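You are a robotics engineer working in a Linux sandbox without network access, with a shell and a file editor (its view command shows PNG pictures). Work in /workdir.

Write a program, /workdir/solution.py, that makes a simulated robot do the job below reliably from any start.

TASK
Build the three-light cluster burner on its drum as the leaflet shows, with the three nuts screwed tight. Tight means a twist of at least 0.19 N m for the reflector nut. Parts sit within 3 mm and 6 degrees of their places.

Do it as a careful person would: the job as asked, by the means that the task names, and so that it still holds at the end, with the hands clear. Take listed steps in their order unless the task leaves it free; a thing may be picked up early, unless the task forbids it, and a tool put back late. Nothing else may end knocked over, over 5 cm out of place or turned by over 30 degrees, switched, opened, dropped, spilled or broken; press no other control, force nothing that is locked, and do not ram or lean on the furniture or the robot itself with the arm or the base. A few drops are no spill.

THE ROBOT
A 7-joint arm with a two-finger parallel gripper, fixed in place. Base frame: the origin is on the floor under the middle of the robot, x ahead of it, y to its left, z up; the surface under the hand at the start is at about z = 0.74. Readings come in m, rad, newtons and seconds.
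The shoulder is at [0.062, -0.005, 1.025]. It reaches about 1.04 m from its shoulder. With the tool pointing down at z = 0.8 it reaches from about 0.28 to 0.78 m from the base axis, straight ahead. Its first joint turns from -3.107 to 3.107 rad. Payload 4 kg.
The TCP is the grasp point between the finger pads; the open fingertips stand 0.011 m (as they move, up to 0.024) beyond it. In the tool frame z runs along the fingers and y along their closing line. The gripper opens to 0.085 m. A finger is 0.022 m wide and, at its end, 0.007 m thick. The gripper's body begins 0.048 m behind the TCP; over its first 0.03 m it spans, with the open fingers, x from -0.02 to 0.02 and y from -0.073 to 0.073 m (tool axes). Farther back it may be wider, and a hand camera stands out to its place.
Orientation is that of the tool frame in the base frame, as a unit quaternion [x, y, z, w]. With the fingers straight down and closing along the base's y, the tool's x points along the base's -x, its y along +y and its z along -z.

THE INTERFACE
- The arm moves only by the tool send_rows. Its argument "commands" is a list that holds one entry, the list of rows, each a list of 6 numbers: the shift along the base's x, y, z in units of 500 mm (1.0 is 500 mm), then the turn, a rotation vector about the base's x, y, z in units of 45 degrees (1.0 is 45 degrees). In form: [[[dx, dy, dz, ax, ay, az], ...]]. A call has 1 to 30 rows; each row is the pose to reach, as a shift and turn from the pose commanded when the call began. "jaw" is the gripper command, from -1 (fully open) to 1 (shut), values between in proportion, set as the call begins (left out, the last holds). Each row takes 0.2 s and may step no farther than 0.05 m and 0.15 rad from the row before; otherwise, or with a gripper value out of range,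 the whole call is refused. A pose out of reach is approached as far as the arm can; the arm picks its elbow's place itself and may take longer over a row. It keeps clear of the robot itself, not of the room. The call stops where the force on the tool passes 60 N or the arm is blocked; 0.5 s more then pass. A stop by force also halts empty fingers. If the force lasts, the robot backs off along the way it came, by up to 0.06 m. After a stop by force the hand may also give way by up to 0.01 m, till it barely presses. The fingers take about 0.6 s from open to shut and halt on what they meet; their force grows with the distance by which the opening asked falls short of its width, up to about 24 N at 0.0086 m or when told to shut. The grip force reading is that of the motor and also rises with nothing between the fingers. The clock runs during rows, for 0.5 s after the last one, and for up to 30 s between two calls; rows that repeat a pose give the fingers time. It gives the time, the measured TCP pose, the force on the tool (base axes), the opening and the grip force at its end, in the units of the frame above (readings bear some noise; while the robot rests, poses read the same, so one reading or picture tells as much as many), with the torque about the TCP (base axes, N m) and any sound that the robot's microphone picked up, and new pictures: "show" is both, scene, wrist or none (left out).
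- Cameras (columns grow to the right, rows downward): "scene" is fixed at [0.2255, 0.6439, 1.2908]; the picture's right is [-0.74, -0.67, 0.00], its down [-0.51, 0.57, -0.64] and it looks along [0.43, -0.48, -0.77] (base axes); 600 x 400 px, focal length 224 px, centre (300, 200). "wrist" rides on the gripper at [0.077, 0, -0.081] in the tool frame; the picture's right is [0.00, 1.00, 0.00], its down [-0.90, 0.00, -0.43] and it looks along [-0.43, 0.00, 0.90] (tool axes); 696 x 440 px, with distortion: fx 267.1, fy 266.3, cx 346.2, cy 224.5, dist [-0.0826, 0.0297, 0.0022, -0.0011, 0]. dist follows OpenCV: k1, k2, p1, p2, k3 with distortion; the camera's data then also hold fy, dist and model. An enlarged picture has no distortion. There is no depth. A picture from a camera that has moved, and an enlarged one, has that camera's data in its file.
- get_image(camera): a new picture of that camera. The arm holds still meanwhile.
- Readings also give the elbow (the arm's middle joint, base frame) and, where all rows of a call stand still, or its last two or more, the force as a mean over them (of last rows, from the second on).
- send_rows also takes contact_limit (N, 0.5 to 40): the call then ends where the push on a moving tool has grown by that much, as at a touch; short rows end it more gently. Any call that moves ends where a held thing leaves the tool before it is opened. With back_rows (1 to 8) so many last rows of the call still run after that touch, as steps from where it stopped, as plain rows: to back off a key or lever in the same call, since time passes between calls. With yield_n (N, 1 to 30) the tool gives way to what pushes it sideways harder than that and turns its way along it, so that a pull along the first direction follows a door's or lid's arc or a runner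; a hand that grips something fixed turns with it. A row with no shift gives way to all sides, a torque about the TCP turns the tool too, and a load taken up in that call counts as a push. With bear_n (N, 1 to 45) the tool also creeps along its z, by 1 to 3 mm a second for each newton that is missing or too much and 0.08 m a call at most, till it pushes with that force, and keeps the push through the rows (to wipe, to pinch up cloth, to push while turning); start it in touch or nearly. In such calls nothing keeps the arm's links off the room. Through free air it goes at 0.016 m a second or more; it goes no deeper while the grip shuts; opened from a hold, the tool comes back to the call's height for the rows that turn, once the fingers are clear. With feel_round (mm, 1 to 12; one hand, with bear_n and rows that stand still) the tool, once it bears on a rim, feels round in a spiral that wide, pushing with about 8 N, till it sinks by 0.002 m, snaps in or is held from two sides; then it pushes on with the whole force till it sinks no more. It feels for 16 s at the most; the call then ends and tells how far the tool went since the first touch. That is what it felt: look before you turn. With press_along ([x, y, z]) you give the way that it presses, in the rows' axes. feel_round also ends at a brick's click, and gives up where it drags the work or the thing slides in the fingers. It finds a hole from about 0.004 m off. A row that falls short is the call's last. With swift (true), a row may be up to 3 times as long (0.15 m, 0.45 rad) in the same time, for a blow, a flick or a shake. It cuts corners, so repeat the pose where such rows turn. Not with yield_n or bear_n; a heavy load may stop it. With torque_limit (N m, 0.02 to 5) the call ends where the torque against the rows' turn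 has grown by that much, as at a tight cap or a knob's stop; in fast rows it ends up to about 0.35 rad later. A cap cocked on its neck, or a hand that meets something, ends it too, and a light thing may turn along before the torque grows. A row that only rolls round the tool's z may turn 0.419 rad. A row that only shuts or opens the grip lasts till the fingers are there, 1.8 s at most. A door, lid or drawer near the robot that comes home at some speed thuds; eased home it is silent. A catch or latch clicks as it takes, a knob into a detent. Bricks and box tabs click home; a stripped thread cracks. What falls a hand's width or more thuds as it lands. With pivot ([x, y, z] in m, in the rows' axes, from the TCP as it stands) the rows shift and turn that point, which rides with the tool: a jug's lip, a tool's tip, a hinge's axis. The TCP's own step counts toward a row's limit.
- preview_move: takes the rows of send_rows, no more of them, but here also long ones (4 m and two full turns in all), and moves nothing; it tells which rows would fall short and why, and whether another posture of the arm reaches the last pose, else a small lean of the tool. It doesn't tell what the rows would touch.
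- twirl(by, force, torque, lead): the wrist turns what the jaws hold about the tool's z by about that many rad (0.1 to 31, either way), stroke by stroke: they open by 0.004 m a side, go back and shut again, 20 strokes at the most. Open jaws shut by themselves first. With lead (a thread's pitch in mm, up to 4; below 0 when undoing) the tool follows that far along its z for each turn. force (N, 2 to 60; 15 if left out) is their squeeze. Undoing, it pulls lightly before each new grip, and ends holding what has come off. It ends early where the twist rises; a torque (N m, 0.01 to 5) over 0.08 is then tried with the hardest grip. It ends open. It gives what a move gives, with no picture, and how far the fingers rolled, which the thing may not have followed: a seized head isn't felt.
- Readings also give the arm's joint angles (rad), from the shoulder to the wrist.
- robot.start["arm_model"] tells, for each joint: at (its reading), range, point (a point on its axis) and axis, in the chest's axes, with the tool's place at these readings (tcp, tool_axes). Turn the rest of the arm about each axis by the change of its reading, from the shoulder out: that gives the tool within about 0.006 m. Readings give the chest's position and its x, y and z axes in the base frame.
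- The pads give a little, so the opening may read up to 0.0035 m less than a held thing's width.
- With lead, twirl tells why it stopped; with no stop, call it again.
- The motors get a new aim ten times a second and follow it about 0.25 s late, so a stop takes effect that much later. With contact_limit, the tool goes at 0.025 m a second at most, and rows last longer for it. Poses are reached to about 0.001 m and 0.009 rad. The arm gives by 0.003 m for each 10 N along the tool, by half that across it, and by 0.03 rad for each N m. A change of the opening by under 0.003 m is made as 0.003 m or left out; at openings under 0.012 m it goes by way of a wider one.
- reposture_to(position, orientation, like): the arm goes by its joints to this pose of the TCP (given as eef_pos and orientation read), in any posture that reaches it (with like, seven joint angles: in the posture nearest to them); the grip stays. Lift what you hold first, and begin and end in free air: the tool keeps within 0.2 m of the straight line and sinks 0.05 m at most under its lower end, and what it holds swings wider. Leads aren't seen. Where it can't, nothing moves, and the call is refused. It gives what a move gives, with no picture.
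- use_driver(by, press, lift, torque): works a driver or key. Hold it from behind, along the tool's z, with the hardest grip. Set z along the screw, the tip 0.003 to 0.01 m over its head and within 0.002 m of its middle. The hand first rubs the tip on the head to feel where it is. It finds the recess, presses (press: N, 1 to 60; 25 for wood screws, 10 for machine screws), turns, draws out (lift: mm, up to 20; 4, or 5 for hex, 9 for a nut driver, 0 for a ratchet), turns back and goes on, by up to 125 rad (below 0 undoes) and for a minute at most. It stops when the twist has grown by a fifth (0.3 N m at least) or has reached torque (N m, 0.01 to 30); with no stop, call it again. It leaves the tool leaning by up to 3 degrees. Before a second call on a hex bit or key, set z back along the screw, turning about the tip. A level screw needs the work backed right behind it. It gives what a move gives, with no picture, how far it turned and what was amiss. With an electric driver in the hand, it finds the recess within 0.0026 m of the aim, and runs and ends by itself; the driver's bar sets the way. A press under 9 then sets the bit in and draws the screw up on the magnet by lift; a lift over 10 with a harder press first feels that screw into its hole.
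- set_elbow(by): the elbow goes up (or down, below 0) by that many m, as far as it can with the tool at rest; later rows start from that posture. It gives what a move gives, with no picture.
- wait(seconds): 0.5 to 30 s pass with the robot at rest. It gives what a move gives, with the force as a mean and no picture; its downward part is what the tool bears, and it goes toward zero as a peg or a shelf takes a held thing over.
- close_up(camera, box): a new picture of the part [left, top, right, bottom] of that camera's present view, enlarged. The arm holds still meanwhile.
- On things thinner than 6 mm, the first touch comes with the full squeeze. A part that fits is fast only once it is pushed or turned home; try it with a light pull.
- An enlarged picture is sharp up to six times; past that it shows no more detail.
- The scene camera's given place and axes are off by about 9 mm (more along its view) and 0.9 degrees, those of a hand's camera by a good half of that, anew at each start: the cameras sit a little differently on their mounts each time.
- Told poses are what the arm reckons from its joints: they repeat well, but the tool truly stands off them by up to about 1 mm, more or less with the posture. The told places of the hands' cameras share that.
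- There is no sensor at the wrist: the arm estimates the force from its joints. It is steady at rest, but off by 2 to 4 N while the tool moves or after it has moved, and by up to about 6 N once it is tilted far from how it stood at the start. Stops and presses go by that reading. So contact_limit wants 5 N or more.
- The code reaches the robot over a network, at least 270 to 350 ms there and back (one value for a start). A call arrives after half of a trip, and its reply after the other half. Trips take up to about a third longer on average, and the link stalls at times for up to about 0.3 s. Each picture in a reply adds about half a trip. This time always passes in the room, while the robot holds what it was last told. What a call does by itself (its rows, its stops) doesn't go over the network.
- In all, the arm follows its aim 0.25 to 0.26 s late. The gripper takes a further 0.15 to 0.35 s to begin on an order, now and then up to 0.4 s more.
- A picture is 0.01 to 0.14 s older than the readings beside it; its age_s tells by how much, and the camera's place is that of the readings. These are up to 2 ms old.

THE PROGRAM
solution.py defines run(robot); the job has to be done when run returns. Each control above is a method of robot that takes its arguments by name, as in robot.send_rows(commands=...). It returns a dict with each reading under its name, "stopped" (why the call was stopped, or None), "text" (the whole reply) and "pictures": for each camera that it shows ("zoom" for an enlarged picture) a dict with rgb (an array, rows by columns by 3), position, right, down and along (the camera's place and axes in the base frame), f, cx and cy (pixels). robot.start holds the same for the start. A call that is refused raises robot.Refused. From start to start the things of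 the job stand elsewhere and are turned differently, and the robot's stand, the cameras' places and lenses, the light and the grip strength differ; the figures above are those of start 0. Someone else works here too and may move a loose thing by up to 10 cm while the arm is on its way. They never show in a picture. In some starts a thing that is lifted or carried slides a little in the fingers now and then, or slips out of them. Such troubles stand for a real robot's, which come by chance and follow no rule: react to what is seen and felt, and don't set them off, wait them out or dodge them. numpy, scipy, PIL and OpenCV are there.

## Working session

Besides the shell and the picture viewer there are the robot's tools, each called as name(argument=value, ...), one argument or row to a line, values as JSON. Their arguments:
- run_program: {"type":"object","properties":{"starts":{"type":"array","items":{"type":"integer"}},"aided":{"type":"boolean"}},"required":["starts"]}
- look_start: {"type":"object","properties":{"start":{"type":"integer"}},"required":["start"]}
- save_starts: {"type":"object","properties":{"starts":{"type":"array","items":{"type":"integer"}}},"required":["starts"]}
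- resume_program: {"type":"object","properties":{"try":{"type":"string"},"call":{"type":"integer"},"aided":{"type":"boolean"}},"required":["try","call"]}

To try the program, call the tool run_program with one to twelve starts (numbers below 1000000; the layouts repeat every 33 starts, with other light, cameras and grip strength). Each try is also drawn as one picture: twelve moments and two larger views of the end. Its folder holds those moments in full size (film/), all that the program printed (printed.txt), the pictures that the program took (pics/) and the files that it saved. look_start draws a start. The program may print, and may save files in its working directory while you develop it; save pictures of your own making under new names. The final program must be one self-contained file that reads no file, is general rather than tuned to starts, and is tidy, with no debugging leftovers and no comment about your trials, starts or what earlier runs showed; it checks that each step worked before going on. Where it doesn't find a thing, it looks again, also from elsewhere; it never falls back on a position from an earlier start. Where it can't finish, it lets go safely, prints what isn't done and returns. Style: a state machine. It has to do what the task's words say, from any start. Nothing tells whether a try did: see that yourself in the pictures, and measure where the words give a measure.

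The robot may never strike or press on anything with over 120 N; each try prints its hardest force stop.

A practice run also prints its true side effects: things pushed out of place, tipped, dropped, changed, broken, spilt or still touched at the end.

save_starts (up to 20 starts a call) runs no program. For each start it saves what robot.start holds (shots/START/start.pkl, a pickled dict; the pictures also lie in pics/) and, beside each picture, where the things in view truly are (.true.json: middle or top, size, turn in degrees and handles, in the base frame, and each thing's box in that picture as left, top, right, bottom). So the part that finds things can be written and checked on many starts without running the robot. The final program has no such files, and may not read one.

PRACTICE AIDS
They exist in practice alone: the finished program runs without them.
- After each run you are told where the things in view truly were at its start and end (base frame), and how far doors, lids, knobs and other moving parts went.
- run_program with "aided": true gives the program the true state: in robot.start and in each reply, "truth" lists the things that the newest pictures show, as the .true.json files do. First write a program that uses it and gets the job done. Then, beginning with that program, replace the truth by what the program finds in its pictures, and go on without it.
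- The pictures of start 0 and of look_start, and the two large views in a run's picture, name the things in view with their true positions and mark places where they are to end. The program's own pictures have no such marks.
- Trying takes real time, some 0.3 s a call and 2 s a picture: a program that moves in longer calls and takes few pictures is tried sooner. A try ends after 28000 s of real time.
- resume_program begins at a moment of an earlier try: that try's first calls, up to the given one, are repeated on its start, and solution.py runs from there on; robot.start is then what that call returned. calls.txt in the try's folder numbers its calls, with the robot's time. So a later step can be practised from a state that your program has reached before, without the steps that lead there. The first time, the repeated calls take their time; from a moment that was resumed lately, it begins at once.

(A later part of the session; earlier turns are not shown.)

```bash
cd /workdir && cat src/c_vision.py src/d_world.py
```

```text
# ---------------------------------------------------------------- pictures and the edge fit

RAY_STEPS = 0.4 * MM * 1.105 ** np.arange(60)
CAMERA_IN_TOOL = Pose([0.0776, 0.0002, -0.0811],
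                      np.array([[0, 1, 0], [-0.90265, 0, -0.43037], [-0.43037, 0, 0.90265]]).T)


def fingertip(opening):
    """How far the fingertips stand beyond the TCP."""
    return np.sqrt(0.057 ** 2 - (opening / 2 - 0.005) ** 2) - 0.0324


class Fingers:
    """The gripper as a thing that hides others, in the tool's frame."""

    def __init__(self, opening):
        self.half, self.tip = opening / 2, fingertip(opening)

    def contains(self, points):
        x, out, back = np.abs(points[..., 0]), np.abs(points[..., 1]) - self.half, self.tip - points[..., 2]
        return (out > 0.0008) & (out < 0.009 + 0.5 * back) & (back > -0.001) & (x < 0.0125)


class View:
    """An undistorted picture of the hand camera, with its colour gradients."""

    def __init__(self, picture, opening, mount):
        self.rgb = picture["rgb"]
        self.f, self.centre = picture["f"], np.array([picture["cx"], picture["cy"]])
        self.size = np.array(self.rgb.shape[1::-1])
        axes = np.array([picture["right"], picture["down"], picture["along"]]).T
        self.told = Pose(picture["position"], Rotation.from_matrix(axes).as_matrix())
        self.camera = self.told @ mount
        self.tool = self.told @ CAMERA_IN_TOOL.inverse()
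        self.fingers = Fingers(opening)
        smooth = cv2.GaussianBlur(np.log(self.rgb.astype(np.float32) + 25) * 120, (0, 0), 0.9)
        self.slopes = cv2.Sobel(smooth, -1, 1, 0) / 8, cv2.Sobel(smooth, -1, 0, 1) / 8

    def pixel(self, in_camera):
        return self.centre + self.f * in_camera[..., :2] / np.maximum(in_camera[..., 2:], 1e-3)

    def project(self, points):
        return self.pixel(self.camera.local(points))

    def shows(self, pixels, margin=2):
        return np.all((pixels > margin) & (pixels < self.size - 1 - margin), -1)

    def on_level(self, pixels, z):
        """Where the rays through these pixels meet the level z."""
        rays = np.concatenate([(pixels - self.centre) / self.f, np.ones_like(pixels[..., :1])], -1) @ self.camera.R.T
        return self.camera.p + rays * ((z - self.camera.p[2]) / np.minimum(rays[..., 2:], -1e-3))

    def sample(self, image, pixels):
        return cv2.remap(image, pixels.astype(np.float32), None, cv2.INTER_LINEAR)

    def edge_strength(self, pixels, normals):
        """0 to 1: how clearly an edge runs across these normals at these pixels."""
        gx, gy = (self.sample(s, pixels) for s in self.slopes)
        nx, ny = normals[..., :1], normals[..., 1:]
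        across = np.sqrt(((gx * nx + gy * ny) ** 2).sum(-1))
        along = np.sqrt(((gx * ny - gy * nx) ** 2).sum(-1))
        clear = np.maximum(across - 1.5 * along - 0.5, 0)
        return clear / (clear + 7)

    def visible_edges(self, shape, pose, others=()):
        """Points and tangents, in the shape's frame, of its edges that this view shows."""
        eye = pose.local(self.camera.p)
        rows = shape.edges(eye)
        rows = rows[self.shows(self.project(pose.apply(rows[:, :3])))]
        start = rows[:, :3] + 0.25 * MM * rows[:, 6:]
        rays = start[:, None] + unit(eye - start)[:, None] * RAY_STEPS[:, None]
        hidden = shape.contains(rays).any(1)
        rows, rays = rows[~hidden], pose.apply(rays[~hidden])
        hidden = np.zeros(len(rows), bool)
        for other, place in [(self.fingers, self.tool), *others]:
            hidden |= other.contains(place.local(rays)).any(1)
        return rows[~hidden, :3], rows[~hidden, 3:6]

    def outline(self, in_camera, points, tangents):
        """Pixels and unit normals of edge points of a shape that stands at in_camera."""
        pixels = self.pixel(in_camera.apply(points))
        along = unit(self.pixel(in_camera.apply(points + 1e-4 * tangents)) - pixels)
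        return pixels, np.c_[-along[:, 1], along[:, 0]]

    def support(self, pose, points, tangents):
        """0 to 1: how well the picture bears out these edges of a shape at this pose."""
        if len(points) < 20:
            return 0.0
        pixels, normals = self.outline(self.camera.inverse() @ pose, points, tangents)
        slack = max(0.7, 0.15 * MM * self.f / np.linalg.norm(pose.p - self.camera.p))
        across = pixels[:, None] + np.linspace(-slack, slack, 5)[:, None] * normals[:, None]
        return float(self.edge_strength(across, normals[:, None]).max(1).mean())


def solve_edges(sightings, place, spread, reach):
    """Finds the parameters x for which modelled edges lie on the pictures' edges.

    sightings: (view, points, tangents); place(x): the shape's pose in each view's camera;
    spread: how far each parameter may be expected from zero; reach: search width in metres.
    """
    spread = np.asarray(spread, float)
    x = np.zeros(len(spread))
    for width in (reach, reach / 3):
        poses = place(x)
        nudged = [place(x + 1e-5 * e) for e in np.eye(len(x))]
        blocks = []
        for k, (view, points, tangents) in enumerate(sightings):
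            if len(points) < 8:
                continue
            pixels, normals = view.outline(poses[k], points, tangents)
            span = max(width * view.f / np.linalg.norm(poses[k].p), 3.0)
            offsets = np.arange(-np.ceil(span), np.ceil(span) + 0.25, 0.5)
            s = view.edge_strength(pixels[:, None] + offsets[:, None] * normals[:, None], normals[:, None])
            left, middle, right = s[:, :-2], s[:, 1:-1], s[:, 2:]
            peaks = np.where((middle > left) & (middle >= right), middle, 0)
            where = offsets[1:-1] + 0.25 * np.clip((left - right) / np.minimum(left + right - 2 * middle, -1e-6), -1, 1)
            slope = np.stack([((view.pixel(n[k].apply(points)) - pixels) * normals).sum(1) for n in nudged], 1) / 1e-5
            blocks.append((peaks ** 2, where, slope * spread, span))
        step = np.zeros(len(x))
        for share in np.geomspace(0.5, 0.12, 9):
            lhs, rhs = np.eye(len(x)), -x / spread
            for peaks, where, slope, span in blocks:
                sigma = max(share * span, 0.8)
                near = peaks * np.exp(-0.5 * ((where - (slope @ step)[:, None]) / sigma) ** 2)
                total = near.sum(1)
                weight = total / (total + 0.08) / (sigma ** 2 * 4)
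                lhs = lhs + slope.T @ (slope * weight[:, None])
                rhs = rhs + slope.T @ (weight * (near * where).sum(1) / (total + 1e-9))
            step = np.linalg.solve(lhs, rhs)
        x = x + step * spread
    return x


def support(view, shape, pose, others=()):
    return view.support(pose, *view.visible_edges(shape, pose, others))


def slide(view, shape, pose, shifts, others=()):
    """Scores the shape at each of these shifts from its pose."""
    points, tangents = view.visible_edges(shape, pose, others)
    if len(points) < 20:
        return np.zeros(len(shifts))
    keep = slice(None, None, max(1, len(points) // 110))
    _, normals = view.outline(view.camera.inverse() @ pose, points[keep], tangents[keep])
    pixels = view.project(pose.apply(points[keep]) + shifts[:, None])
    return view.edge_strength(pixels, normals).mean(1)


def grid(half, step, axes=np.eye(3)[:2]):
    ticks = np.arange(-round(half / step), round(half / step) + 1) * step
    return np.stack(np.meshgrid(ticks, ticks), -1).reshape(-1, 2) @ np.asarray(axes)


def fit(views, shape, pose, spread, reach=1.5 * MM, frame=np.eye(3), others=()):
    """Refines a pose. spread: expected error along and about the axes of frame."""
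    middle = pose.apply(UP * shape.height / 2)

    def moved(x):
        return pose.turned(turn(frame @ x[3:]), middle).shifted(frame @ x[:3])

    sightings = [(v, *v.visible_edges(shape, pose, others)) for v in views]
    inward = [v.camera.inverse() for v in views]
    return moved(solve_edges(sightings, lambda x: [i @ moved(x) for i in inward], np.maximum(spread, 1e-7), reach))


# ---------------------------------------------------------------- what stands on the table

BOARD_HEIGHT = 0.010


@dataclass(eq=False)
class Kind:
    """A sort of part. Heights are along its own axis, or over the drum's foot for seat and entry."""
    name: str
    shape: Shape
    width: float            # across the band that is gripped
    band: tuple             # the stretch of its axis that the fingers may touch
    seat: float = 0.0       # where its foot ends
    entry: float = 0.0      # where its foot first meets what it goes on
    on_posts: bool = True
    either_way: bool = False


SLEEVES = Kind("spacer sleeve", SLEEVE, 0.020, (0.0, 0.020), 0.034, 0.081, either_way=True)
REFLECTORS = Kind("reflector", REFLECTOR, 0.021, (0.004, 0.024), 0.054, 0.081, on_posts=False)
NUTS = Kind("nut", NUT, 0.026, (0.0, 0.012), 0.058, 0.081, either_way=True)
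PILOTS = Kind("pilot tube", PILOT, 0.018, (0.067, 0.087), 0.024, 0.078, on_posts=False)
NOZZLES = Kind("nozzle", NOZZLE, 0.018, (0.0, 0.030), 0.070, 0.081)
MANTLES = Kind("mantle", MANTLE, 0.028, (0.0, 0.013), 0.092, 0.103)
HOLDERS = Kind("holder", HOLDER, 0.028, (0.0, 0.023))
ORDER = (SLEEVES, REFLECTORS, NUTS, PILOTS, NOZZLES, MANTLES)


@dataclass(eq=False)
class Thing:
    kind: Kind
    pose: Pose
    score: float = 1.0
    tries: int = 0

    @property
    def middle(self):
        return self.pose.apply(UP * self.kind.shape.height / 2)

    @property
    def upright(self):
        return self.pose.axis[2] > 0.99


@dataclass(eq=False)
class Seat:
    kind: Kind
    offset: np.ndarray
    filled: bool = False
    tries: int = 0


@dataclass
class Board:
    pose: Pose
    half: np.ndarray

    def outside(self, points):
        """How far the points lie outside its outline; below zero within."""
        return (np.abs(self.pose.local(points)[..., :2]) - self.half).max(-1)

    def corners(self):
        return self.pose.apply([[x * self.half[0], y * self.half[1], 0] for x in (-1, 1) for y in (-1, 1)])


def columns(shape, pose):
    """Rows of (x, y, top, radius): upright cylinders that cover the shape."""
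    points, radii = pose.apply(shape.slices[:, :3]), shape.slices[:, 3]
    return np.c_[points[:, :2], points[:, 2] + radii * np.hypot(*pose.axis[:2]), radii]


@dataclass
class World:
    table: float = 0.74
    drum: Pose = None
    boards: list = field(default_factory=list)
    loose: list = field(default_factory=list)
    seats: list = field(default_factory=lambda: [
        Seat(kind, place + kind.seat * UP) for kind in ORDER for place in (POSTS if kind.on_posts else [0 * UP])])

    def seated(self, seat):
        return self.drum @ Pose(seat.offset)

    def burner(self):
        """The drum and what is on it, as (shape, pose)."""
        return [(DRUM, self.drum)] + [(s.kind.shape, self.seated(s)) for s in self.seats if s.filled]

    def level(self, point):
        return self.table + BOARD_HEIGHT * any(board.outside(point) < 0 for board in self.boards)


class Obstacles:
    """Everything that the hand must keep off, as seen from above.

    The room beyond the things of the job is unknown, so it counts as a slope that rises away from them.
    """

    def __init__(self, world, without=()):
        items = world.burner() + [(t.kind.shape, t.pose) for t in world.loose if t not in without]
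        self.columns = np.vstack([columns(*item) for item in items])
        self.world = world
        known = [self.columns[:, :2], [[0, -0.15], [0, 0.15]]] + [b.corners()[:, :2] for b in world.boards]
        self.edges = ConvexHull(np.vstack(known + [t.pose.p[:2] for t in world.loose])).equations

    def gaps(self, points):
        """How far each point is beside and above each thing, as two arrays."""
        c = self.columns
        beside = [np.hypot(points[:, :1] - c[:, 0], points[:, 1:2] - c[:, 1]) - c[:, 3]]
        beside += [board.outside(points)[:, None] for board in self.world.boards]
        tops = np.r_[c[:, 2], [self.world.table + BOARD_HEIGHT] * len(self.world.boards)]
        return np.hstack(beside), points[:, 2:] - tops

    def clearance(self, points):
        height = points[:, 2] - self.world.table
        beyond = (points[:, :2] @ self.edges[:, :2].T + self.edges[:, 2]).max(1)
        return float(min(np.maximum(*self.gaps(points)).min(), height.min(), (0.05 + 0.6 * height - beyond).min()))

    def lift(self, points, beside_by, above_by):
        """How far the points must rise to pass above whatever they are not well beside."""
        beside, above = self.gaps(points)
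        lowest = min(above[beside < beside_by].min(initial=1.0), points[:, 2].min() - self.world.table)
        return max(float(above_by - lowest), 0.0)
```

```bash
cd /workdir && cat src/e_arm.py src/f_plan.py
```

```text
# ---------------------------------------------------------------- the arm

FULL_OPENING = 0.085


def tool_axes(yaw, tilt):
    """Fingers closing level, the camera's side toward yaw, the fingers leaning that way by tilt."""
    return turn(yaw * UP) @ turn([0, -tilt, 0]) @ np.diag([1.0, -1.0, -1.0])


def wrap(angle):
    return (angle + np.pi) % (2 * np.pi) - np.pi


class Arm:
    """Motion, grip and pictures, with a model of what the arm can reach."""

    def __init__(self, robot):
        self.robot = robot
        self.reading = robot.start
        self.aim = self.pose
        self.mount = Pose()
        model = robot.start["arm_model"]
        chest = Pose(robot.start["chest position"], np.array(robot.start["chest axes"]).T)
        joints = chest.apply(model["point"])
        self.shoulder = np.array([joints[0][0], joints[0][1], joints[1][2]])
        self.upper = np.linalg.norm(joints[3] - joints[1])
        self.fore = np.linalg.norm(joints[5] - joints[3])
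        self.hand = np.linalg.norm(chest.apply(model["tcp"]) - joints[5])

    @property
    def pose(self):
        return Pose(self.reading["eef_pos"], Rotation.from_quat(self.reading["orientation"]).as_matrix())

    @property
    def opening(self):
        return self.reading["opening"]

    def bearing(self, point):
        return float(np.arctan2(point[1] - self.shoulder[1], point[0] - self.shoulder[0]))

    def wrist(self, pose):
        return pose.p - self.hand * pose.axis

    def posture(self, pose):
        """The seven joint angles, elbow up, that reach this pose; None if it is out of easy reach."""
        w = self.wrist(pose) - self.shoulder
        d = np.linalg.norm(w)
        if not 0.255 < d < self.upper + self.fore - 0.002:
            return None
        q1 = np.arctan2(w[1], w[0])
        q4 = np.pi - np.arccos((self.upper ** 2 + self.fore ** 2 - d * d) / (2 * self.upper * self.fore))
        q2 = np.arccos(w[2] / d) - np.arccos((self.upper ** 2 + d * d - self.fore ** 2) / (2 * self.upper * d))
        forearm = turn(q1 * UP) @ turn([0, q2 + q4, 0])
        a, q6, b = Rotation.from_matrix(forearm.T @ pose.R @ np.diag([-1.0, -1.0, 1.0])).as_euler("ZYZ")
        if abs(a) > 2.2:
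            a, q6, b = wrap(a + np.pi), -q6, wrap(b + np.pi)
        if abs(q6) > 1.97 or abs(b) > 2.75:
            return None
        return np.array([q1, q2, 0.0, q4, -a, q6, -b])

    def stretch(self, pose):
        """How much farther the wrist could go from the shoulder."""
        return self.upper + self.fore - np.linalg.norm(self.wrist(pose) - self.shoulder)

    def note(self, reply):
        self.reading = reply
        self.aim = self.pose
        return reply

    def send(self, poses, **options):
        """Runs the poses as rows. Tells whether all of them were carried out."""
        for first in range(0, len(poses), 30):
            batch = poses[first:first + 30]
            rows = [[float(x) for x in (*(q.p - self.aim.p) / 0.5, *turn_of(q.R @ self.aim.R.T) / (np.pi / 4))]
                    for q in batch]
            reply = self.note(self.robot.send_rows(commands=[rows], **options))
            if reply["stopped"] or "out of reach" in reply["text"]:
                return False
            self.aim = batch[-1].toward(self.pose, 0.5)
        return True

    def between(self, start, goal, share):
        """A pose on the straight way, turning so that the wrist never winds past its end."""
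        yaws = [np.arctan2(q.R[0, 1], -q.R[1, 1]) for q in (start, goal)]
        yaws = [self.bearing(q.p) + wrap(yaw - self.bearing(q.p)) for q, yaw in zip((start, goal), yaws)]
        a, b = (Pose(q.p, turn(-yaw * UP) @ q.R) for q, yaw in zip((start, goal), yaws))
        level = a.toward(b, share)
        return Pose(level.p, turn((yaws[0] + share * (yaws[1] - yaws[0])) * UP) @ level.R)

    def path(self, start, goal, step=0.045):
        """Rows from start to goal, with a soft start and end."""
        near = self.between(start, goal, 0.1)
        angle = 10 * np.linalg.norm(turn_of(near.R @ start.R.T))
        count = max(np.linalg.norm(goal.p - start.p) / step, angle / 0.13)
        speeds = np.r_[0.5, np.ones(int(np.ceil(max(count - 1, 0)))), 0.5]
        return [self.between(start, goal, s) for s in np.cumsum(speeds) / speeds.sum()]

    def jaw(self, opening):
        return float(np.clip(1 - 2 * opening / FULL_OPENING, -1, 1))

    def move(self, *goals, step=0.045, opening=None, **options):
        poses, start = [], self.aim
        for goal in goals:
            poses += self.path(start, goal, step)
            start = goal
        if opening is not None:
            options["jaw"] = self.jaw(opening)
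        return self.send(poses + [start], **options)

    def grip(self, opening):
        self.send([self.aim], jaw=self.jaw(opening))

    def reposture(self, pose):
        """Goes to the pose by the joints, with the elbow up."""
        posture = self.posture(pose)
        try:
            self.note(self.robot.reposture_to(
                position=[float(x) for x in pose.p], like=None if posture is None else [float(x) for x in posture],
                orientation=[float(x) for x in Rotation.from_matrix(pose.R).as_quat()]))
        except self.robot.Refused:
            return False
        return np.linalg.norm(self.pose.p - pose.p) < 0.005

    def vantage(self, point, distance, tilt=0.25, side=0.0):
        """A pose within reach from which the point is seen clear of the fingers, near the tilt and side asked."""
        options = [(t, s) for t in np.arange(-0.5, 1.2, 0.05) for s in side + np.arange(-3, 4) * 0.2]
        for t, s in sorted(options, key=lambda o: abs(o[0] - tilt) + abs(o[1] - side)):
            R = tool_axes(self.bearing(point) + s, t)
            camera = Pose(R=R) @ CAMERA_IN_TOOL
            pose = Pose(point - camera.apply(distance * unit(np.array([0, -0.2, 1]))), R)
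            if self.posture(pose) is not None and self.stretch(pose) > 0.015:
                return pose
        return None

    def look(self, point, half):
        """An enlarged picture that spans half to either side of the point, up and down."""
        lens = self.robot.start["pictures"]["wrist"]
        size = np.array(lens["rgb"].shape[1::-1], float)
        q = (self.pose @ CAMERA_IN_TOOL @ self.mount).local(point)
        extent = size * np.clip(lens["f"] * half / max(q[2], 0.02) / size[1], 1 / 12, 0.48)
        middle = np.array([lens["cx"], lens["cy"]]) + lens["f"] * q[:2] / max(q[2], 0.02)
        middle = np.clip(middle, extent, size - extent)
        reply = self.robot.close_up(camera="wrist", box=[float(x) for x in (*middle - extent, *middle + extent)])
        return View(reply["pictures"]["zoom"], self.opening, self.mount)


# ---------------------------------------------------------------- grasps and placings

PAD = 0.011             # half the width of a finger pad
PAD_MARGIN = 0.0022     # how far the pads stay above a part's foot
LEANS = np.radians([-38, 62])
HOVER = 0.06


def box_points(xs, ys, zs, step):
    """Points on the surface of a box."""
    ticks = [np.linspace(a, b, int(np.ceil(abs(b - a) / step)) + 1) for a, b in (xs, ys, zs)]
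    points = np.stack(np.meshgrid(*ticks), -1).reshape(-1, 3)
    return points[np.any((points == points.min(0)) | (points == points.max(0)), 1)]


HAND_BODY = MM * np.vstack([box_points((-19, 19), (-77, 77), (-100, -66), 16),
                            box_points((-46, 46), (-46, 46), (-310, -104), 46),
                            box_points((60, 106), (-24, 24), (-126, -82), 16),
                            box_points((-62, -30), (-22, 22), (-120, -82), 22)])


@functools.cache
def hand_points(*openings):
    """Points on the hand, in the tool's frame, with the fingers at each of these openings."""
    parts = [HAND_BODY]
    for opening in openings:
        y, z = opening / 2 / MM, fingertip(opening) / MM
        finger = MM * np.vstack([box_points((-11, 11), (y, y + 7), (z - 6, z), 7.5),
                                 box_points((-11, 11), (y, y + 13), (z - 36, z - 7), 7.5),
                                 box_points((-15, 15), (y + 14, y + 33), (z - 56, z - 38), 12),
                                 box_points((-18, 18), (y + 34, y + 48), (z - 80, z - 58), 14)])
        parts += [finger, finger * [1, -1, 1]]
    return np.vstack(parts)


def part_points(shape):
    """Points round a part, in its own frame."""
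    ring = heading(np.linspace(0, 2 * np.pi, 20 if shape.radius > 0.03 else 8, endpoint=False))
    return np.vstack([[*s[:2], h] + s[3] * ring for s, h in zip(shape.slices, np.r_[0, shape.slices[1:, 2]])])


def lean_of(held):
    """How far the tool leans when the part that it holds stands upright."""
    return float(np.arctan2(held.axis[0], -held.axis[2]))


def flipped(thing):
    return thing.pose.turned(turn(np.pi * thing.pose.R[:, 0]), thing.middle)


@dataclass
class Grasp:
    pose: Pose
    held: Pose      # the part in the tool's frame
    opening: float
    cost: float


class Planner:
    """Chooses how to take a part and how to hold the hand when it is put down."""

    def __init__(self, arm, world):
        self.arm, self.world = arm, world

    def strain(self, pose, rise):
        """What the pose costs the arm, which must also get there from rise above; inf if it cannot."""
        postures = [self.arm.posture(q) for q in (pose, pose.shifted(rise * UP))]
        if postures[0] is None or postures[1] is None:
            return np.inf
        short = max(0.02 - self.arm.stretch(pose.shifted(rise * UP)), 0)
        return 0.15 * abs(postures[0][6]) + 0.3 * np.hypot(*pose.axis[:2]) + 25 * short

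    @staticmethod
    def crowding(obstacles, points, floor):
        """What nearness to other things costs; the floor on which the part stands does not count."""
        if obstacles.clearance(points) < 0.0008:
            return np.inf
        high = points[points[:, 2] > floor + 0.012]
        low = points[points[:, 2] <= floor + 0.012] + 0.008 * UP
        return 2.0 * max(1 - obstacles.clearance(np.vstack([high, low])) / 0.010, 0) ** 2

    @staticmethod
    def fits(kind, lean):
        """Whether a part held with this lean can be put on its seat."""
        if kind is NUTS:
            return abs(lean) < np.radians(5)
        if kind is PILOTS and np.radians(27) < lean < np.radians(52):
            return False    # its head would hide its foot from the camera
        return LEANS[0] <= lean <= LEANS[1]

    def grasps(self, thing, obstacles, square=True):
        """Ways to take the thing, the easiest first. Square ones close at right angles to its axis."""
        kind, axis = thing.kind, thing.pose.axis
        yaws = self.arm.bearing(thing.middle) + np.radians(np.arange(-150, 151, 15))
        if square and not thing.upright:
            yaws = np.arctan2(axis[1], axis[0]) + np.array([0, np.pi])
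        aligned = [] if thing.upright else [s * np.arccos(abs(axis[2])) for s in (-1, 1)]
        tilts = [t for t in [*np.radians(np.r_[-36:0:4, 0:63:3]), *aligned] if LEANS[0] - 0.1 < t < LEANS[1]]
        poses = [thing.pose, flipped(thing)] if kind.either_way and axis[2] < 0.3 else [thing.pose]
        found = []
        for part, yaw, tilt in itertools.product(poses, yaws, tilts):
            R = tool_axes(yaw, tilt)
            lean = lean_of(Pose(R=R.T @ part.R))
            height = kind.band[0] + PAD_MARGIN + PAD * (abs(np.cos(lean)) + abs(np.sin(lean)))
            if not (square and LEANS[0] <= lean <= LEANS[1]):
                height = np.mean(kind.band)
            pose = Pose(part.apply(height * UP) - (fingertip(kind.width) - PAD) * R[:, 2], R)
            found.append((self.strain(pose, HOVER), pose, part))
        across = kind.width if square else np.hypot(kind.width, kind.band[1] - kind.band[0])
        for strain, pose, part in sorted((f for f in found if f[0] < np.inf), key=lambda f: f[0]):
            for play, rise in ((0.014, 0), (0.007, 0), (0.007, 0.004), (0.007, 0.008), (0.006, 0.011)):
                points = hand_points(across + play, kind.width)
                raised = pose.shifted(UP * max(self.floor_lift(pose.apply(points)), rise))
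                held = raised.inverse() @ part
                touch = self.touch(kind, held)
                crowding = self.crowding(obstacles, raised.apply(points), thing.pose.p[2])
                if crowding < np.inf and touch > 0.005:
                    cost = strain + crowding + 60 * (0.014 - play) + 200 * max(0.010 - touch, 0) + 50 * rise
                    yield strain, Grasp(raised, held, across + play, cost)
                if crowding == 0:
                    break

    def floor_lift(self, points):
        floor = np.full(len(points), self.world.table)
        for board in self.world.boards:
            floor[board.outside(points) < 0.001] = self.world.table + BOARD_HEIGHT
        return max(float((floor + 0.0018 - points[:, 2]).max()), 0.0)

    @staticmethod
    def touch(kind, held):
        """How long a stretch of the part's band lies between the pads."""
        line = held.apply(np.arange(*kind.band, 0.0005)[:, None] * UP)
        return 0.0005 * np.sum((np.abs(line[:, 0]) < PAD) & (line[:, 2] < fingertip(kind.width)))

    def seating(self, seat, held, obstacles):
        """The best (cost, tool pose) that brings the held part to its seat, turned as it may be."""
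        kind, target = seat.kind, self.world.seated(seat)
        if not self.fits(kind, lean_of(held)):
            return np.inf, None
        rise = kind.entry - kind.seat + 0.004
        yaws = THIRDS if kind is REFLECTORS else np.radians(np.arange(0, 360, 12))
        points = hand_points(kind.width + 0.008)
        poses = [Pose(target.p, turn(yaw * UP) @ target.R) @ held.inverse() for yaw in yaws]
        best = (np.inf, None)
        for strain, pose in sorted(((self.strain(q, rise), q) for q in poses), key=lambda o: o[0]):
            if strain >= best[0]:
                break
            cost = strain + self.crowding(obstacles, pose.apply(points), target.p[2] + kind.band[0])
            best = min(best, (cost, pose), key=lambda o: o[0])
        return best

    def choose(self, thing, seat=None, also_without=None):
        """The best grasp that takes the thing to its seat; failing that, one that gets it to a better start."""
        obstacles = Obstacles(self.world, without=(thing, also_without))
        seatings = {}

        def onward(grasp):
            lean = lean_of(grasp.held)
            key = round(lean, 2), round(grasp.held.R[1, 0], 2) * (thing.kind is REFLECTORS)
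            if key not in seatings:
                seatings[key] = self.seating(seat, grasp.held, obstacles)[0] if seat else np.inf
            if seatings[key] < np.inf:
                return seatings[key]
            if thing.kind is not PILOTS and LEANS[0] <= lean <= LEANS[1]:
                return 4.0
            lies = any(LEANS[0] <= wrap(lean + quarter) <= LEANS[1] for quarter in (-np.pi / 2, np.pi / 2))
            return 8.0 if lies else np.inf

        best = None
        for square in (True, False)[:1 if thing.upright else 2]:
            for strain, grasp in self.grasps(thing, obstacles, square):
                grasp.cost += onward(grasp) if square else 9.0
                if grasp.cost < (best.cost if best else np.inf):
                    best = grasp
                if best and strain > best.cost - (0 if seat and square else 4 * (best.cost // 4)):
                    break
            if best:
                break
        return best

    def blocker(self, thing, seat):
        """A neighbour that can be taken, and without which the thing could be taken too."""
        near = [t for t in self.world.loose if t is not thing and t.kind is not HOLDERS]
        for other in sorted(near, key=lambda t: gap_xy(t.middle, thing.middle) - t.kind.shape.radius)[:3]:
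            if self.choose(thing, seat, also_without=other) and self.choose(other):
                return other
        return None

    def parking(self, kind, held):
        """A pose that puts the held part on a free spot of a board: standing if it can, else lying head outward."""
        obstacles = Obstacles(self.world)
        spots = np.vstack([b.pose.apply(grid(b.half.min() - kind.shape.radius - 0.025, 0.025))
                           for b in self.world.boards])
        size = max(kind.shape.radius, kind.shape.height / 2)
        room = obstacles.gaps(spots)[0][:, :len(obstacles.columns)].min(1) - size
        rating = np.minimum(room, 0.07) - 0.3 * np.abs(np.hypot(*(spots - self.arm.shoulder)[:, :2].T) - 0.44)
        lean, hand = lean_of(held), hand_points(kind.width + 0.008)
        part, middle = held.apply(part_points(kind.shape)), held.apply(UP * kind.shape.height / 2)
        best = (np.inf, None)
        for i in [i for i in np.argsort(-rating) if room[i] > 0.015][:8]:
            bearing = self.arm.bearing(spots[i])
            for tilt, side in itertools.product(lean + np.radians([0, -90, 90]), np.radians(np.arange(-150, 151, 15))):
                R = tool_axes(bearing + side, np.clip(wrap(tilt), *LEANS))
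                axis = R @ held.axis
                stands = axis[2] > 0.99 and kind is not PILOTS
                if not stands and (abs(axis[2]) > 0.2 or kind is REFLECTORS):
                    continue
                pose = Pose(np.r_[(spots[i] - R @ middle)[:2], spots[i, 2] - (part @ R[2]).min()], R)
                pose = pose.shifted(UP * self.floor_lift(pose.apply(hand)))
                cost = self.strain(pose, HOVER) - 10 * (rating[i] - rating.max())
                cost += 0 if stands else 2 + angle_between(axis, heading(bearing))
                if cost < best[0]:
                    cost += self.crowding(obstacles, pose.apply(hand), spots[i, 2])
                    best = min(best, (cost, pose), key=lambda o: o[0])
        return best[1]
```

```bash
cd /workdir && cat src/g_see.py dev/probe1.py dev/truth.py dev/viz.py dev/build.sh
```

```text
# ---------------------------------------------------------------- measuring things

def calibrate(views, drum, reach):
    """Adjusts the camera's mounting and the drum's pose together; the views take the new mounting."""
    mount = views[0].told.inverse() @ views[0].camera

    def adjusted(x):
        return mount @ Pose(x[:3], turn(x[3:6])), Pose(drum.p + x[6:9], turn(x[9] * UP) @ drum.R)

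    def place(x):
        new_mount, new_drum = adjusted(x)
        return [(v.told @ new_mount).inverse() @ new_drum for v in views]

    sightings = [(v, *v.visible_edges(DRUM, drum)) for v in views]
    spread = [0.006, 0.006, 0.010, 0.015, 0.015, 0.015, 0.01, 0.01, 0.002, 0.1]
    mount, drum = adjusted(solve_edges(sightings, place, spread, reach))
    for view in views:
        view.camera = view.told @ mount
    return mount, drum


def locate_burner(view, world, others=(), reach=3 * MM):
    """Measures where the drum stands, by its own edges and those of the parts on it. Gives (pose, support)."""
    items, rows = world.burner(), []
    for shape, pose in items:
        points, tangents = view.visible_edges(shape, pose, [i for i in items if i[1] is not pose] + list(others))
        on_drum = world.drum.inverse() @ pose
        rows.append(np.c_[on_drum.apply(points), tangents @ on_drum.R.T])
    points, tangents = np.hsplit(np.vstack(rows), 2)
    drum, inward = world.drum, view.camera.inverse()
    for width in (reach, 1 * MM):
        def moved(x, drum=drum):
            return Pose(drum.p + [x[0], x[1], 0], turn(x[2] * UP) @ drum.R)

        drum = moved(solve_edges([(view, points, tangents)], lambda x: [inward @ moved(x)], [width, width, 0.01], width))
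    return drum, view.support(drum, points, tangents)


def settle_on(view, thing, search, others=()):
    """Measures a loose thing that lies within search of where it was. Gives (pose, support)."""
    shape, pose = thing.kind.shape, thing.pose
    shifts = grid(search, max(0.7 * MM, search / 14))
    pose = pose.shifted(shifts[np.argmax(slide(view, shape, pose, shifts, others))])
    frame = turn(np.arctan2(pose.axis[1], pose.axis[0]) * UP)
    for reach in (2 * MM, 1 * MM):
        if thing.upright:
            spread = [reach, reach, 0, 0, 0, 0.05 * (shape is REFLECTOR)]
        else:
            spread = [reach, reach, reach / 3, 0, 0.03, 0.12]
        pose = fit([view], shape, pose, spread, reach, frame, others)
    return pose, support(view, shape, pose, others)


def locate_held(view, kind, held):
    """Measures how a part sits in the fingers, though it may have slid or tipped. Gives (held, support)."""
    shape, tool = kind.shape, view.tool
    grip = tool.apply([0, 0, fingertip(kind.width) - PAD])

    def refined(pose):
        for reach in (2.5 * MM, 1 * MM):
            spread = [reach, reach / 2, reach, 0.02, 0.06, 0.05 * (shape is REFLECTOR)]
            pose = fit([view], shape, pose, spread, reach, tool.R)
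        return pose, support(view, shape, pose)

    def slid(pose, search):
        shifts = grid(search, 1 * MM, tool.R.T[[0, 2]])
        scores = slide(view, shape, pose, shifts)
        return pose.shifted(shifts[np.argmax(scores)]), scores.max()

    expected = tool @ held
    expected = expected.shifted(-tool.R[:, 1] * tool.local(expected.apply(UP * np.mean(kind.band)))[1])
    found = [refined(expected), refined(slid(expected, 0.012)[0])]
    if max(score for _, score in found) < 0.45:
        tipped = [slid(expected.turned(turn(a * tool.R[:, 1]), grip), 0.015) for a in np.radians(np.arange(-60, 61, 6))]
        found += [refined(pose) for pose, _ in sorted(tipped, key=lambda t: -t[1])[:3]]
    pose, score = max(found, key=lambda f: f[1])
    return tool.inverse() @ pose, score



# ---------------- probe
import pickle,time
NAMES={'spacer sleeve':SLEEVES,'enamel reflector':REFLECTORS,'reflector nut':NUTS,'pilot tube':PILOTS,'clay nozzle':NOZZLES,'round mantle':MANTLES}
def thing_of(t):
    k=NAMES[t['name']]; yaw=np.radians(t['yaw']); tilt=np.radians(t.get('tilt',0))
    R=turn(yaw*UP)@turn([tilt,0,0])
    if k is REFLECTORS: R=turn((yaw+np.pi/2)*UP)
    p=np.array(t['centre'],float)-R[:,2]*k.shape.height/2
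    if abs(tilt)<0.02: p[2]=t['foot_top_z'][0]
    return Thing(k,Pose(p,R))
def mm(v): return np.round(np.asarray(v)*1e3,1).tolist()
class Rec:
    def __init__(s,r): s.r=r; s.D=[]; s.tag=''; s.truth=None; s.n=0
    def __getattr__(s,k):
        f=getattr(s.r,k)
        if k in('start','Refused'): return f
        def g(**a):
            r=f(**a); s.n+=1
            if k=='close_up': s.D.append(dict(tag=s.tag,pic=r['pictures']['zoom'],opening=s.arm.opening,truth=r.get('truth'),n=s.n)); s.truth=r.get('truth')
            return r
        return g
def run(robot):
    robot=Rec(robot)
    try: probe(robot)
    finally: pickle.dump(robot.D,open('views.pkl','wb'))
def probe(robot):
    arm=robot.arm=Arm(robot); w=World(); P=Planner(arm,w)
    for t in robot.start['truth']:
        if t['name']=='cluster drum':
            a=np.radians(t['yaw']+90); w.drum=Pose(np.r_[t['centre'][:2],0.74]-0.0035*heading(a),turn(a*UP))
        elif t['name'] in NAMES:
            w.loose.append(thing_of(t))
            if t['name']=='pilot tube': w.loose.append(Thing(HOLDERS,Pose(w.loose[-1].pose.p)))
    for c,y in BOARDS: w.boards.append(Board(Pose([*c,0.75],turn(np.radians(y)*UP)),np.array([.135,.14])))
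    def travel(goal,held=None,opening=None):
        pts=hand_points(round(arm.opening,3)) if opening is None else hand_points(round(arm.opening,3),opening)
        if held: pts=np.vstack([pts,held[1].apply(part_points(held[0].shape))])
        O=Obstacles(w); start=arm.aim
        n=int(np.linalg.norm(goal.p-start.p)/0.015+np.linalg.norm(turn_of(goal.R@start.R.T))/0.12)+3
        s=np.linspace(0,1,n); L=np.array([O.lift(arm.between(start,goal,x).apply(pts),0.012,0.012) for x in s])
        opts=[(a,max(((L[1:]-(1-s[1:])*a)/s[1:]).max(),0)) for a in np.linspace(L[0],L.max(),6)]
        a,b=min(opts,key=sum)
        goals=[start.shifted(a*UP)]*int(a>0.001)+[goal.shifted(b*UP)]*int(b>0.001)+[goal]
        ok=arm.move(*goals,opening=opening)
        if not ok: print('TRAVEL FAILED',arm.reading['text'][:300])
    def settle(q):
        for i in range(3):
            arm.aim=arm.pose; arm.move(q)
            if np.linalg.norm(arm.pose.p-q.p)<0.0003: break
        return mm(arm.pose.p-q.p)
    def state(): r=arm.reading; return 'open %.1f grip %.1f F %s'%(r['opening']*1e3,r['grasp_force'],r['force'])
    def tr(kind,near):
        c=[t for t in robot.truth or [] if NAMES.get(t['name']) is kind]
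        if not c: return None
        t=min(c,key=lambda t:np.linalg.norm(np.array(t['centre'])-near)); return mm(np.array(t['centre'])-near),t.get('tilt'),t['foot_top_z']
    V=[]; d=w.drum.p+0.04*UP; robot.tag='cal'
    for i,(tilt,side,dist) in enumerate([(0.0,0,0.34),(-0.1,1.7,0.26),(-0.1,-1.7,0.26),(0.7,0,0.2)]):
        q=arm.vantage(d,dist,tilt,side); arm.move(q) if i else arm.reposture(q); V.append(arm.look(d,0.08))
    for reach in (.012,.006,.003,.0015,.001,.001): arm.mount,w.drum=calibrate(V,w.drum,reach)
    w.table=w.drum.p[2]
    print('cal',mm(arm.mount.p),mm(w.drum.p),[round(support(v,DRUM,w.drum),2) for v in V])
    for seat in w.seats[:STOP]:
        k=seat.kind; robot.tag=k.name
        g,t=min(((P.choose(t,seat),t) for t in w.loose if t.kind is k),key=lambda c:c[0].cost if c[0] else 99)
        travel(g.pose.shifted(HOVER*UP),opening=g.opening)
        v=arm.look(t.middle,max(0.045,k.shape.radius+0.015)); old=t.pose; t.pose,sc=settle_on(v,t,0.005)
        g=P.choose(t,seat)
        print(f'== {k.name} call {robot.n} found',mm(t.pose.p-old.p),'%.2f'%sc,'lean %.0f'%np.degrees(lean_of(g.held)),'j',np.round(arm.reading['joint angles'],1).tolist())
        arm.move(g.pose.shifted(HOVER*UP),g.pose.shifted(0.012*UP),step=0.02,opening=g.opening); settle(g.pose.shifted(0.012*UP))
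        ok=arm.move(g.pose,step=0.003,contact_limit=7); e=mm(arm.pose.p-g.pose.p)
        arm.grip(0.0); print(' grasp',ok,e,state())
        held=arm.pose.inverse()@t.pose; w.loose.remove(t)
        arm.move(arm.aim.shifted(0.04*UP),step=0.015)
        c,q=P.seating(seat,held,Obstacles(w))
        back=-unit(np.cross(q.R[:,1],-UP))*(0.05 if k is REFLECTORS else 0.025)
        travel(q.shifted((k.entry-k.seat+0.014)*UP+back),(k,held))
        target=w.seated(seat).p+(k.entry-k.seat)*UP; mid=(arm.pose@held).apply(UP*k.shape.height/2)
        v=arm.look(mid if k is REFLECTORS else (mid+target)/2,0.09 if k is REFLECTORS else 0.055 if k is PILOTS else 0.04)
        h2,sc=locate_held(v,k,held); d2,sd=locate_burner(v,w,[(k.shape,v.tool@h2)])
        print(' held',mm(h2.p-held.p),np.round(np.degrees(turn_of(h2.R@held.R.T)),1),'%.2f'%sc,'drum',mm(d2.p-w.drum.p),'%.2f'%sd,state(),'truth',tr(k,(v.tool@h2).apply(UP*k.shape.height/2)))
        held=h2; w.drum=d2
        c,q=P.seating(seat,held,Obstacles(w))
        top=q.shifted((k.entry-k.seat+0.004)*UP)
        arm.move(top.shifted(0.008*UP),step=0.02); e=settle(top)
        def depth(): return mm(w.drum.local((arm.pose@held).p)-seat.offset*[1,1,0])
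        deep=0.003 if k in(SLEEVES,REFLECTORS,NUTS) else 0.008
        ok=arm.move(q.shifted(-deep*UP),step=0.002,contact_limit=7); print(' in',e,ok,depth(),state(),'|',arm.reading['stopped'])
        if k in (PILOTS,NOZZLES,MANTLES):
            ok=arm.move(arm.aim.shifted(-0.012*UP),step=0.001,contact_limit=16); print(' push',ok,depth(),state())
        arm.grip(k.width+0.008)
        if k is NUTS:
            R=tool_axes(np.arctan2(q.R[0,1],-q.R[1,1]),0); foot=(arm.pose@held).p[2]
            q=Pose(np.r_[w.seated(seat).p[:2],foot+PAD_MARGIN+fingertip(k.width)],R); settle(q)
            nn=sum(x.filled for x in w.seats if x.kind is NUTS)
            def foot(): return mm(w.drum.local(arm.pose.p)[2]-fingertip(k.width)-PAD_MARGIN)
            if nn==1:
                b=arm.bearing(q.p)
                for i in range(9):
                    st=Pose(np.r_[q.p[:2],arm.pose.p[2]],tool_axes(b+2.5,0)); arm.move(st,opening=0.034); settle(st); arm.grip(0.0); m0=arm.reading['moment']
                    rows=[[0,0,-0.0015*a/(2*np.pi)/0.5,0,0,-a/(np.pi/4)] for a in np.linspace(0,5.0,14)[1:]]
                    r=arm.note(robot.send_rows(commands=[rows],torque_limit=0.12))
                    print('  own',i,foot(),'t %.0f'%r['time'],m0,r['moment'],r['force'],np.round(r['joint angles'],1).tolist(),r['stopped'])
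                    arm.grip(0.034)
                    if r['stopped']: break
                arm.move(Pose(arm.pose.p,tool_axes(b,0)))
            for i in range(3):
                r=arm.note(robot.twirl(by=31,force=[15,15,8][nn],torque=0.3,lead=1.5)); print(' twirl',foot(),'t %.0f'%r['time'],repr(r['text'][:900]),r['stopped'])
                if 'twist' in r['text'] and foot()<61 or foot()<58.5 or r['stopped']: break
        seat.filled=True
        q=arm.aim.shifted((k.shape.height+0.02)*UP if k is not PILOTS else 0.04*UP); arm.move(q,step=0.015)
        tp=w.seated(seat); v=arm.look(tp.apply(UP*k.shape.height*0.7),0.08 if k is REFLECTORS else 0.04)
        oth=[i for i in w.burner() if np.linalg.norm(i[1].p-tp.p)>1e-6]
        f=tp
        for r in (0.004,0.0015): f=fit([v],k.shape,f,[.001,.001,.004,0,0,0],r,others=oth)
        print(' check',mm(f.p-tp.p),'%.2f'%support(v,k.shape,f,oth),'truth',tr(k,tp.apply(UP*k.shape.height/2)))
    arm.move(arm.aim.shifted(0.05*UP))
BOARDS=[([0.421,0.218],-88),([0.445,0.74],-90)]
STOP=14
import sys; sys.path.insert(0,'/workdir/dev')
from viz import *
NAMES={'spacer sleeve':SLEEVES,'enamel reflector':REFLECTORS,'reflector nut':NUTS,'pilot tube':PILOTS,'clay nozzle':NOZZLES,'round mantle':MANTLES}
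def thing_of(t):
    k=NAMES[t['name']]; yaw=np.radians(t['yaw']); tilt=np.radians(t.get('tilt',0))
    R=turn(yaw*UP)@turn([tilt,0,0])
    if k is REFLECTORS: R=turn((yaw+np.pi/2)*UP)
    c=np.array(t['centre'],float)
    p=c-R[:,2]*k.shape.height/2
    if abs(tilt)<0.02: p[2]=t['foot_top_z'][0]
    return Thing(k,Pose(p,R))
def world_of(T):
    w=World()
    for t in T:
        if t['name']=='cluster drum':
            a=np.radians(t['yaw']+90); w.drum=Pose(np.r_[t['centre'][:2],0.74]-0.0035*heading(a),turn(a*UP))
        elif 'board' in t['name']:
            w.boards.append(Board(Pose(np.r_[t['centre'][:2],0.75],turn(np.radians(t['yaw'])*UP)),np.array(t['size'][:2])/2))
        elif t['name'] in NAMES:
            w.loose.append(thing_of(t))
            if t['name']=='pilot tube': w.loose.append(Thing(HOLDERS,Pose(w.loose[-1].pose.p)))
    return w
def survey_truth(n):
    D=pickle.load(open(f'/workdir/runs/009_start{n}/survey.pkl','rb')); T={}
    for d in D:
        for t in d[3] or []: T[(t['name'],tuple(np.round(t['centre'],2)))]=t
    return list(T.values())
def shot_truth(n):
    T=json.load(open(f'/workdir/shots/{n}/pics/000_scene.true.json'))
    T=T if isinstance(T,list) else T['things']
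    if sum('board' in t['name'] for t in T)<2:
        S=[t['centre'] for t in T if t['name'] in('pilot tube','enamel reflector','spacer sleeve') and t['foot_top_z'][0]>0.745]
        N=[t['centre'] for t in T if t['name'] in('reflector nut','clay nozzle','round mantle') and t['foot_top_z'][0]>0.745]
        have=[t for t in T if 'board' in t['name']]
        for G in (S,N):
            c=(np.min(G,0)+np.max(G,0))/2
            if not any(abs(h['centre'][1]-c[1])<0.2 for h in have): T.append(dict(name='board',centre=list(c),size=[.27,.28,.01],yaw=-90))
    return T
class Fake:
    def __init__(s,n): s.start=pickle.load(open(f'/workdir/shots/{n}/start.pkl','rb'))
import sys; sys.path.insert(0,'/workdir/dev')
from core import *
from mont import mont
import pickle,json,glob
def overlay(view,items,k=1,others=(),text=None):
    im=cv2.resize(view.rgb[:,:,::-1].copy(),None,fx=k,fy=k,interpolation=cv2.INTER_CUBIC)
    for shape,pose in items:
        P,T=view.visible_edges(shape,pose,others)
        for u in view.project(pose.apply(P)):
            cv2.circle(im,tuple(int(round(x*16)) for x in (u+0.5)*k-0.5),14,(255,0,255),-1,cv2.LINE_AA,4)
    if text: cv2.putText(im,text,(5,im.shape[0]-8),0,0.55,(0,255,255),1)
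    return im
def crop(view,im,P,half,k=1,size=380):
    u=(view.project(P)+0.5)*k; h=half*view.f/np.linalg.norm(P-view.camera.p)*k
    M=np.array([[size/2/h,0,size/2-u[0]*size/2/h],[0,size/2/h,size/2-u[1]*size/2/h]])
    return cv2.warpAffine(im,M,(size,size),flags=cv2.INTER_AREA)
#!/bin/bash
cd /workdir; cat src/[a-y]_*.py > dev/core.py
```

```bash
cd /workdir && cat dev/s1.py dev/mont.py && python dev/s1.py 22 && ls runs && ls runs/009_start22
```

```text
import sys; sys.path.insert(0,'/workdir/dev')
from viz import *
n=sys.argv[1]
D=pickle.load(open(f'/workdir/runs/009_start{n}/survey.pkl','rb'))
ims=[d[1]['rgb'][:,:,::-1] for d in D]
print([im.shape for im in ims])
rows=[np.hstack([cv2.resize(i,(600,380)) for i in ims[k:k+3]]) for k in range(0,12,3)]
cv2.imwrite('/workdir/tmp/s.png',np.vstack(rows))
import cv2,glob,sys,numpy as np
def mont(fs,cols,out='m.png',scale=1.0):
    im=[cv2.imread(f) if isinstance(f,str) else f for f in fs]
    h=max(i.shape[0] for i in im); w=max(i.shape[1] for i in im)
    rows=(len(im)+cols-1)//cols
    M=np.zeros((rows*h,cols*w,3),np.uint8)
    for k,i in enumerate(im):
        M[k//cols*h:k//cols*h+i.shape[0],k%cols*w:k%cols*w+i.shape[1]]=i
        if isinstance(fs[k],str): cv2.putText(M,fs[k].split('/')[-1],(k%cols*w+5,k//cols*h+18),0,0.6,(0,255,255),1)
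    if scale!=1: M=cv2.resize(M,None,fx=scale,fy=scale,interpolation=cv2.INTER_AREA)
    cv2.imwrite(out,M)
if __name__=='__main__':
    mont(sys.argv[4:],int(sys.argv[2]),sys.argv[1],float(sys.argv[3]))
[(441, 696, 3), (441, 696, 3), (441, 696, 3), (441, 696, 3), (441, 696, 3), (441, 696, 3), (441, 696, 3), (441, 696, 3), (441, 696, 3), (441, 696, 3), (441, 696, 3), (441, 696, 3)]
002_start1
004_start0
005_start0
006_start0
007_start0
008_start0
009_start0
009_start1
009_start11
009_start13
009_start22
009_start24
009_start26
009_start27
009_start28
009_start30
009_start31
009_start9
010_start9
011_start9
012_start9
013_start9
calls.txt
film
film.png
pics
printed.txt
solution.py
survey.pkl
```

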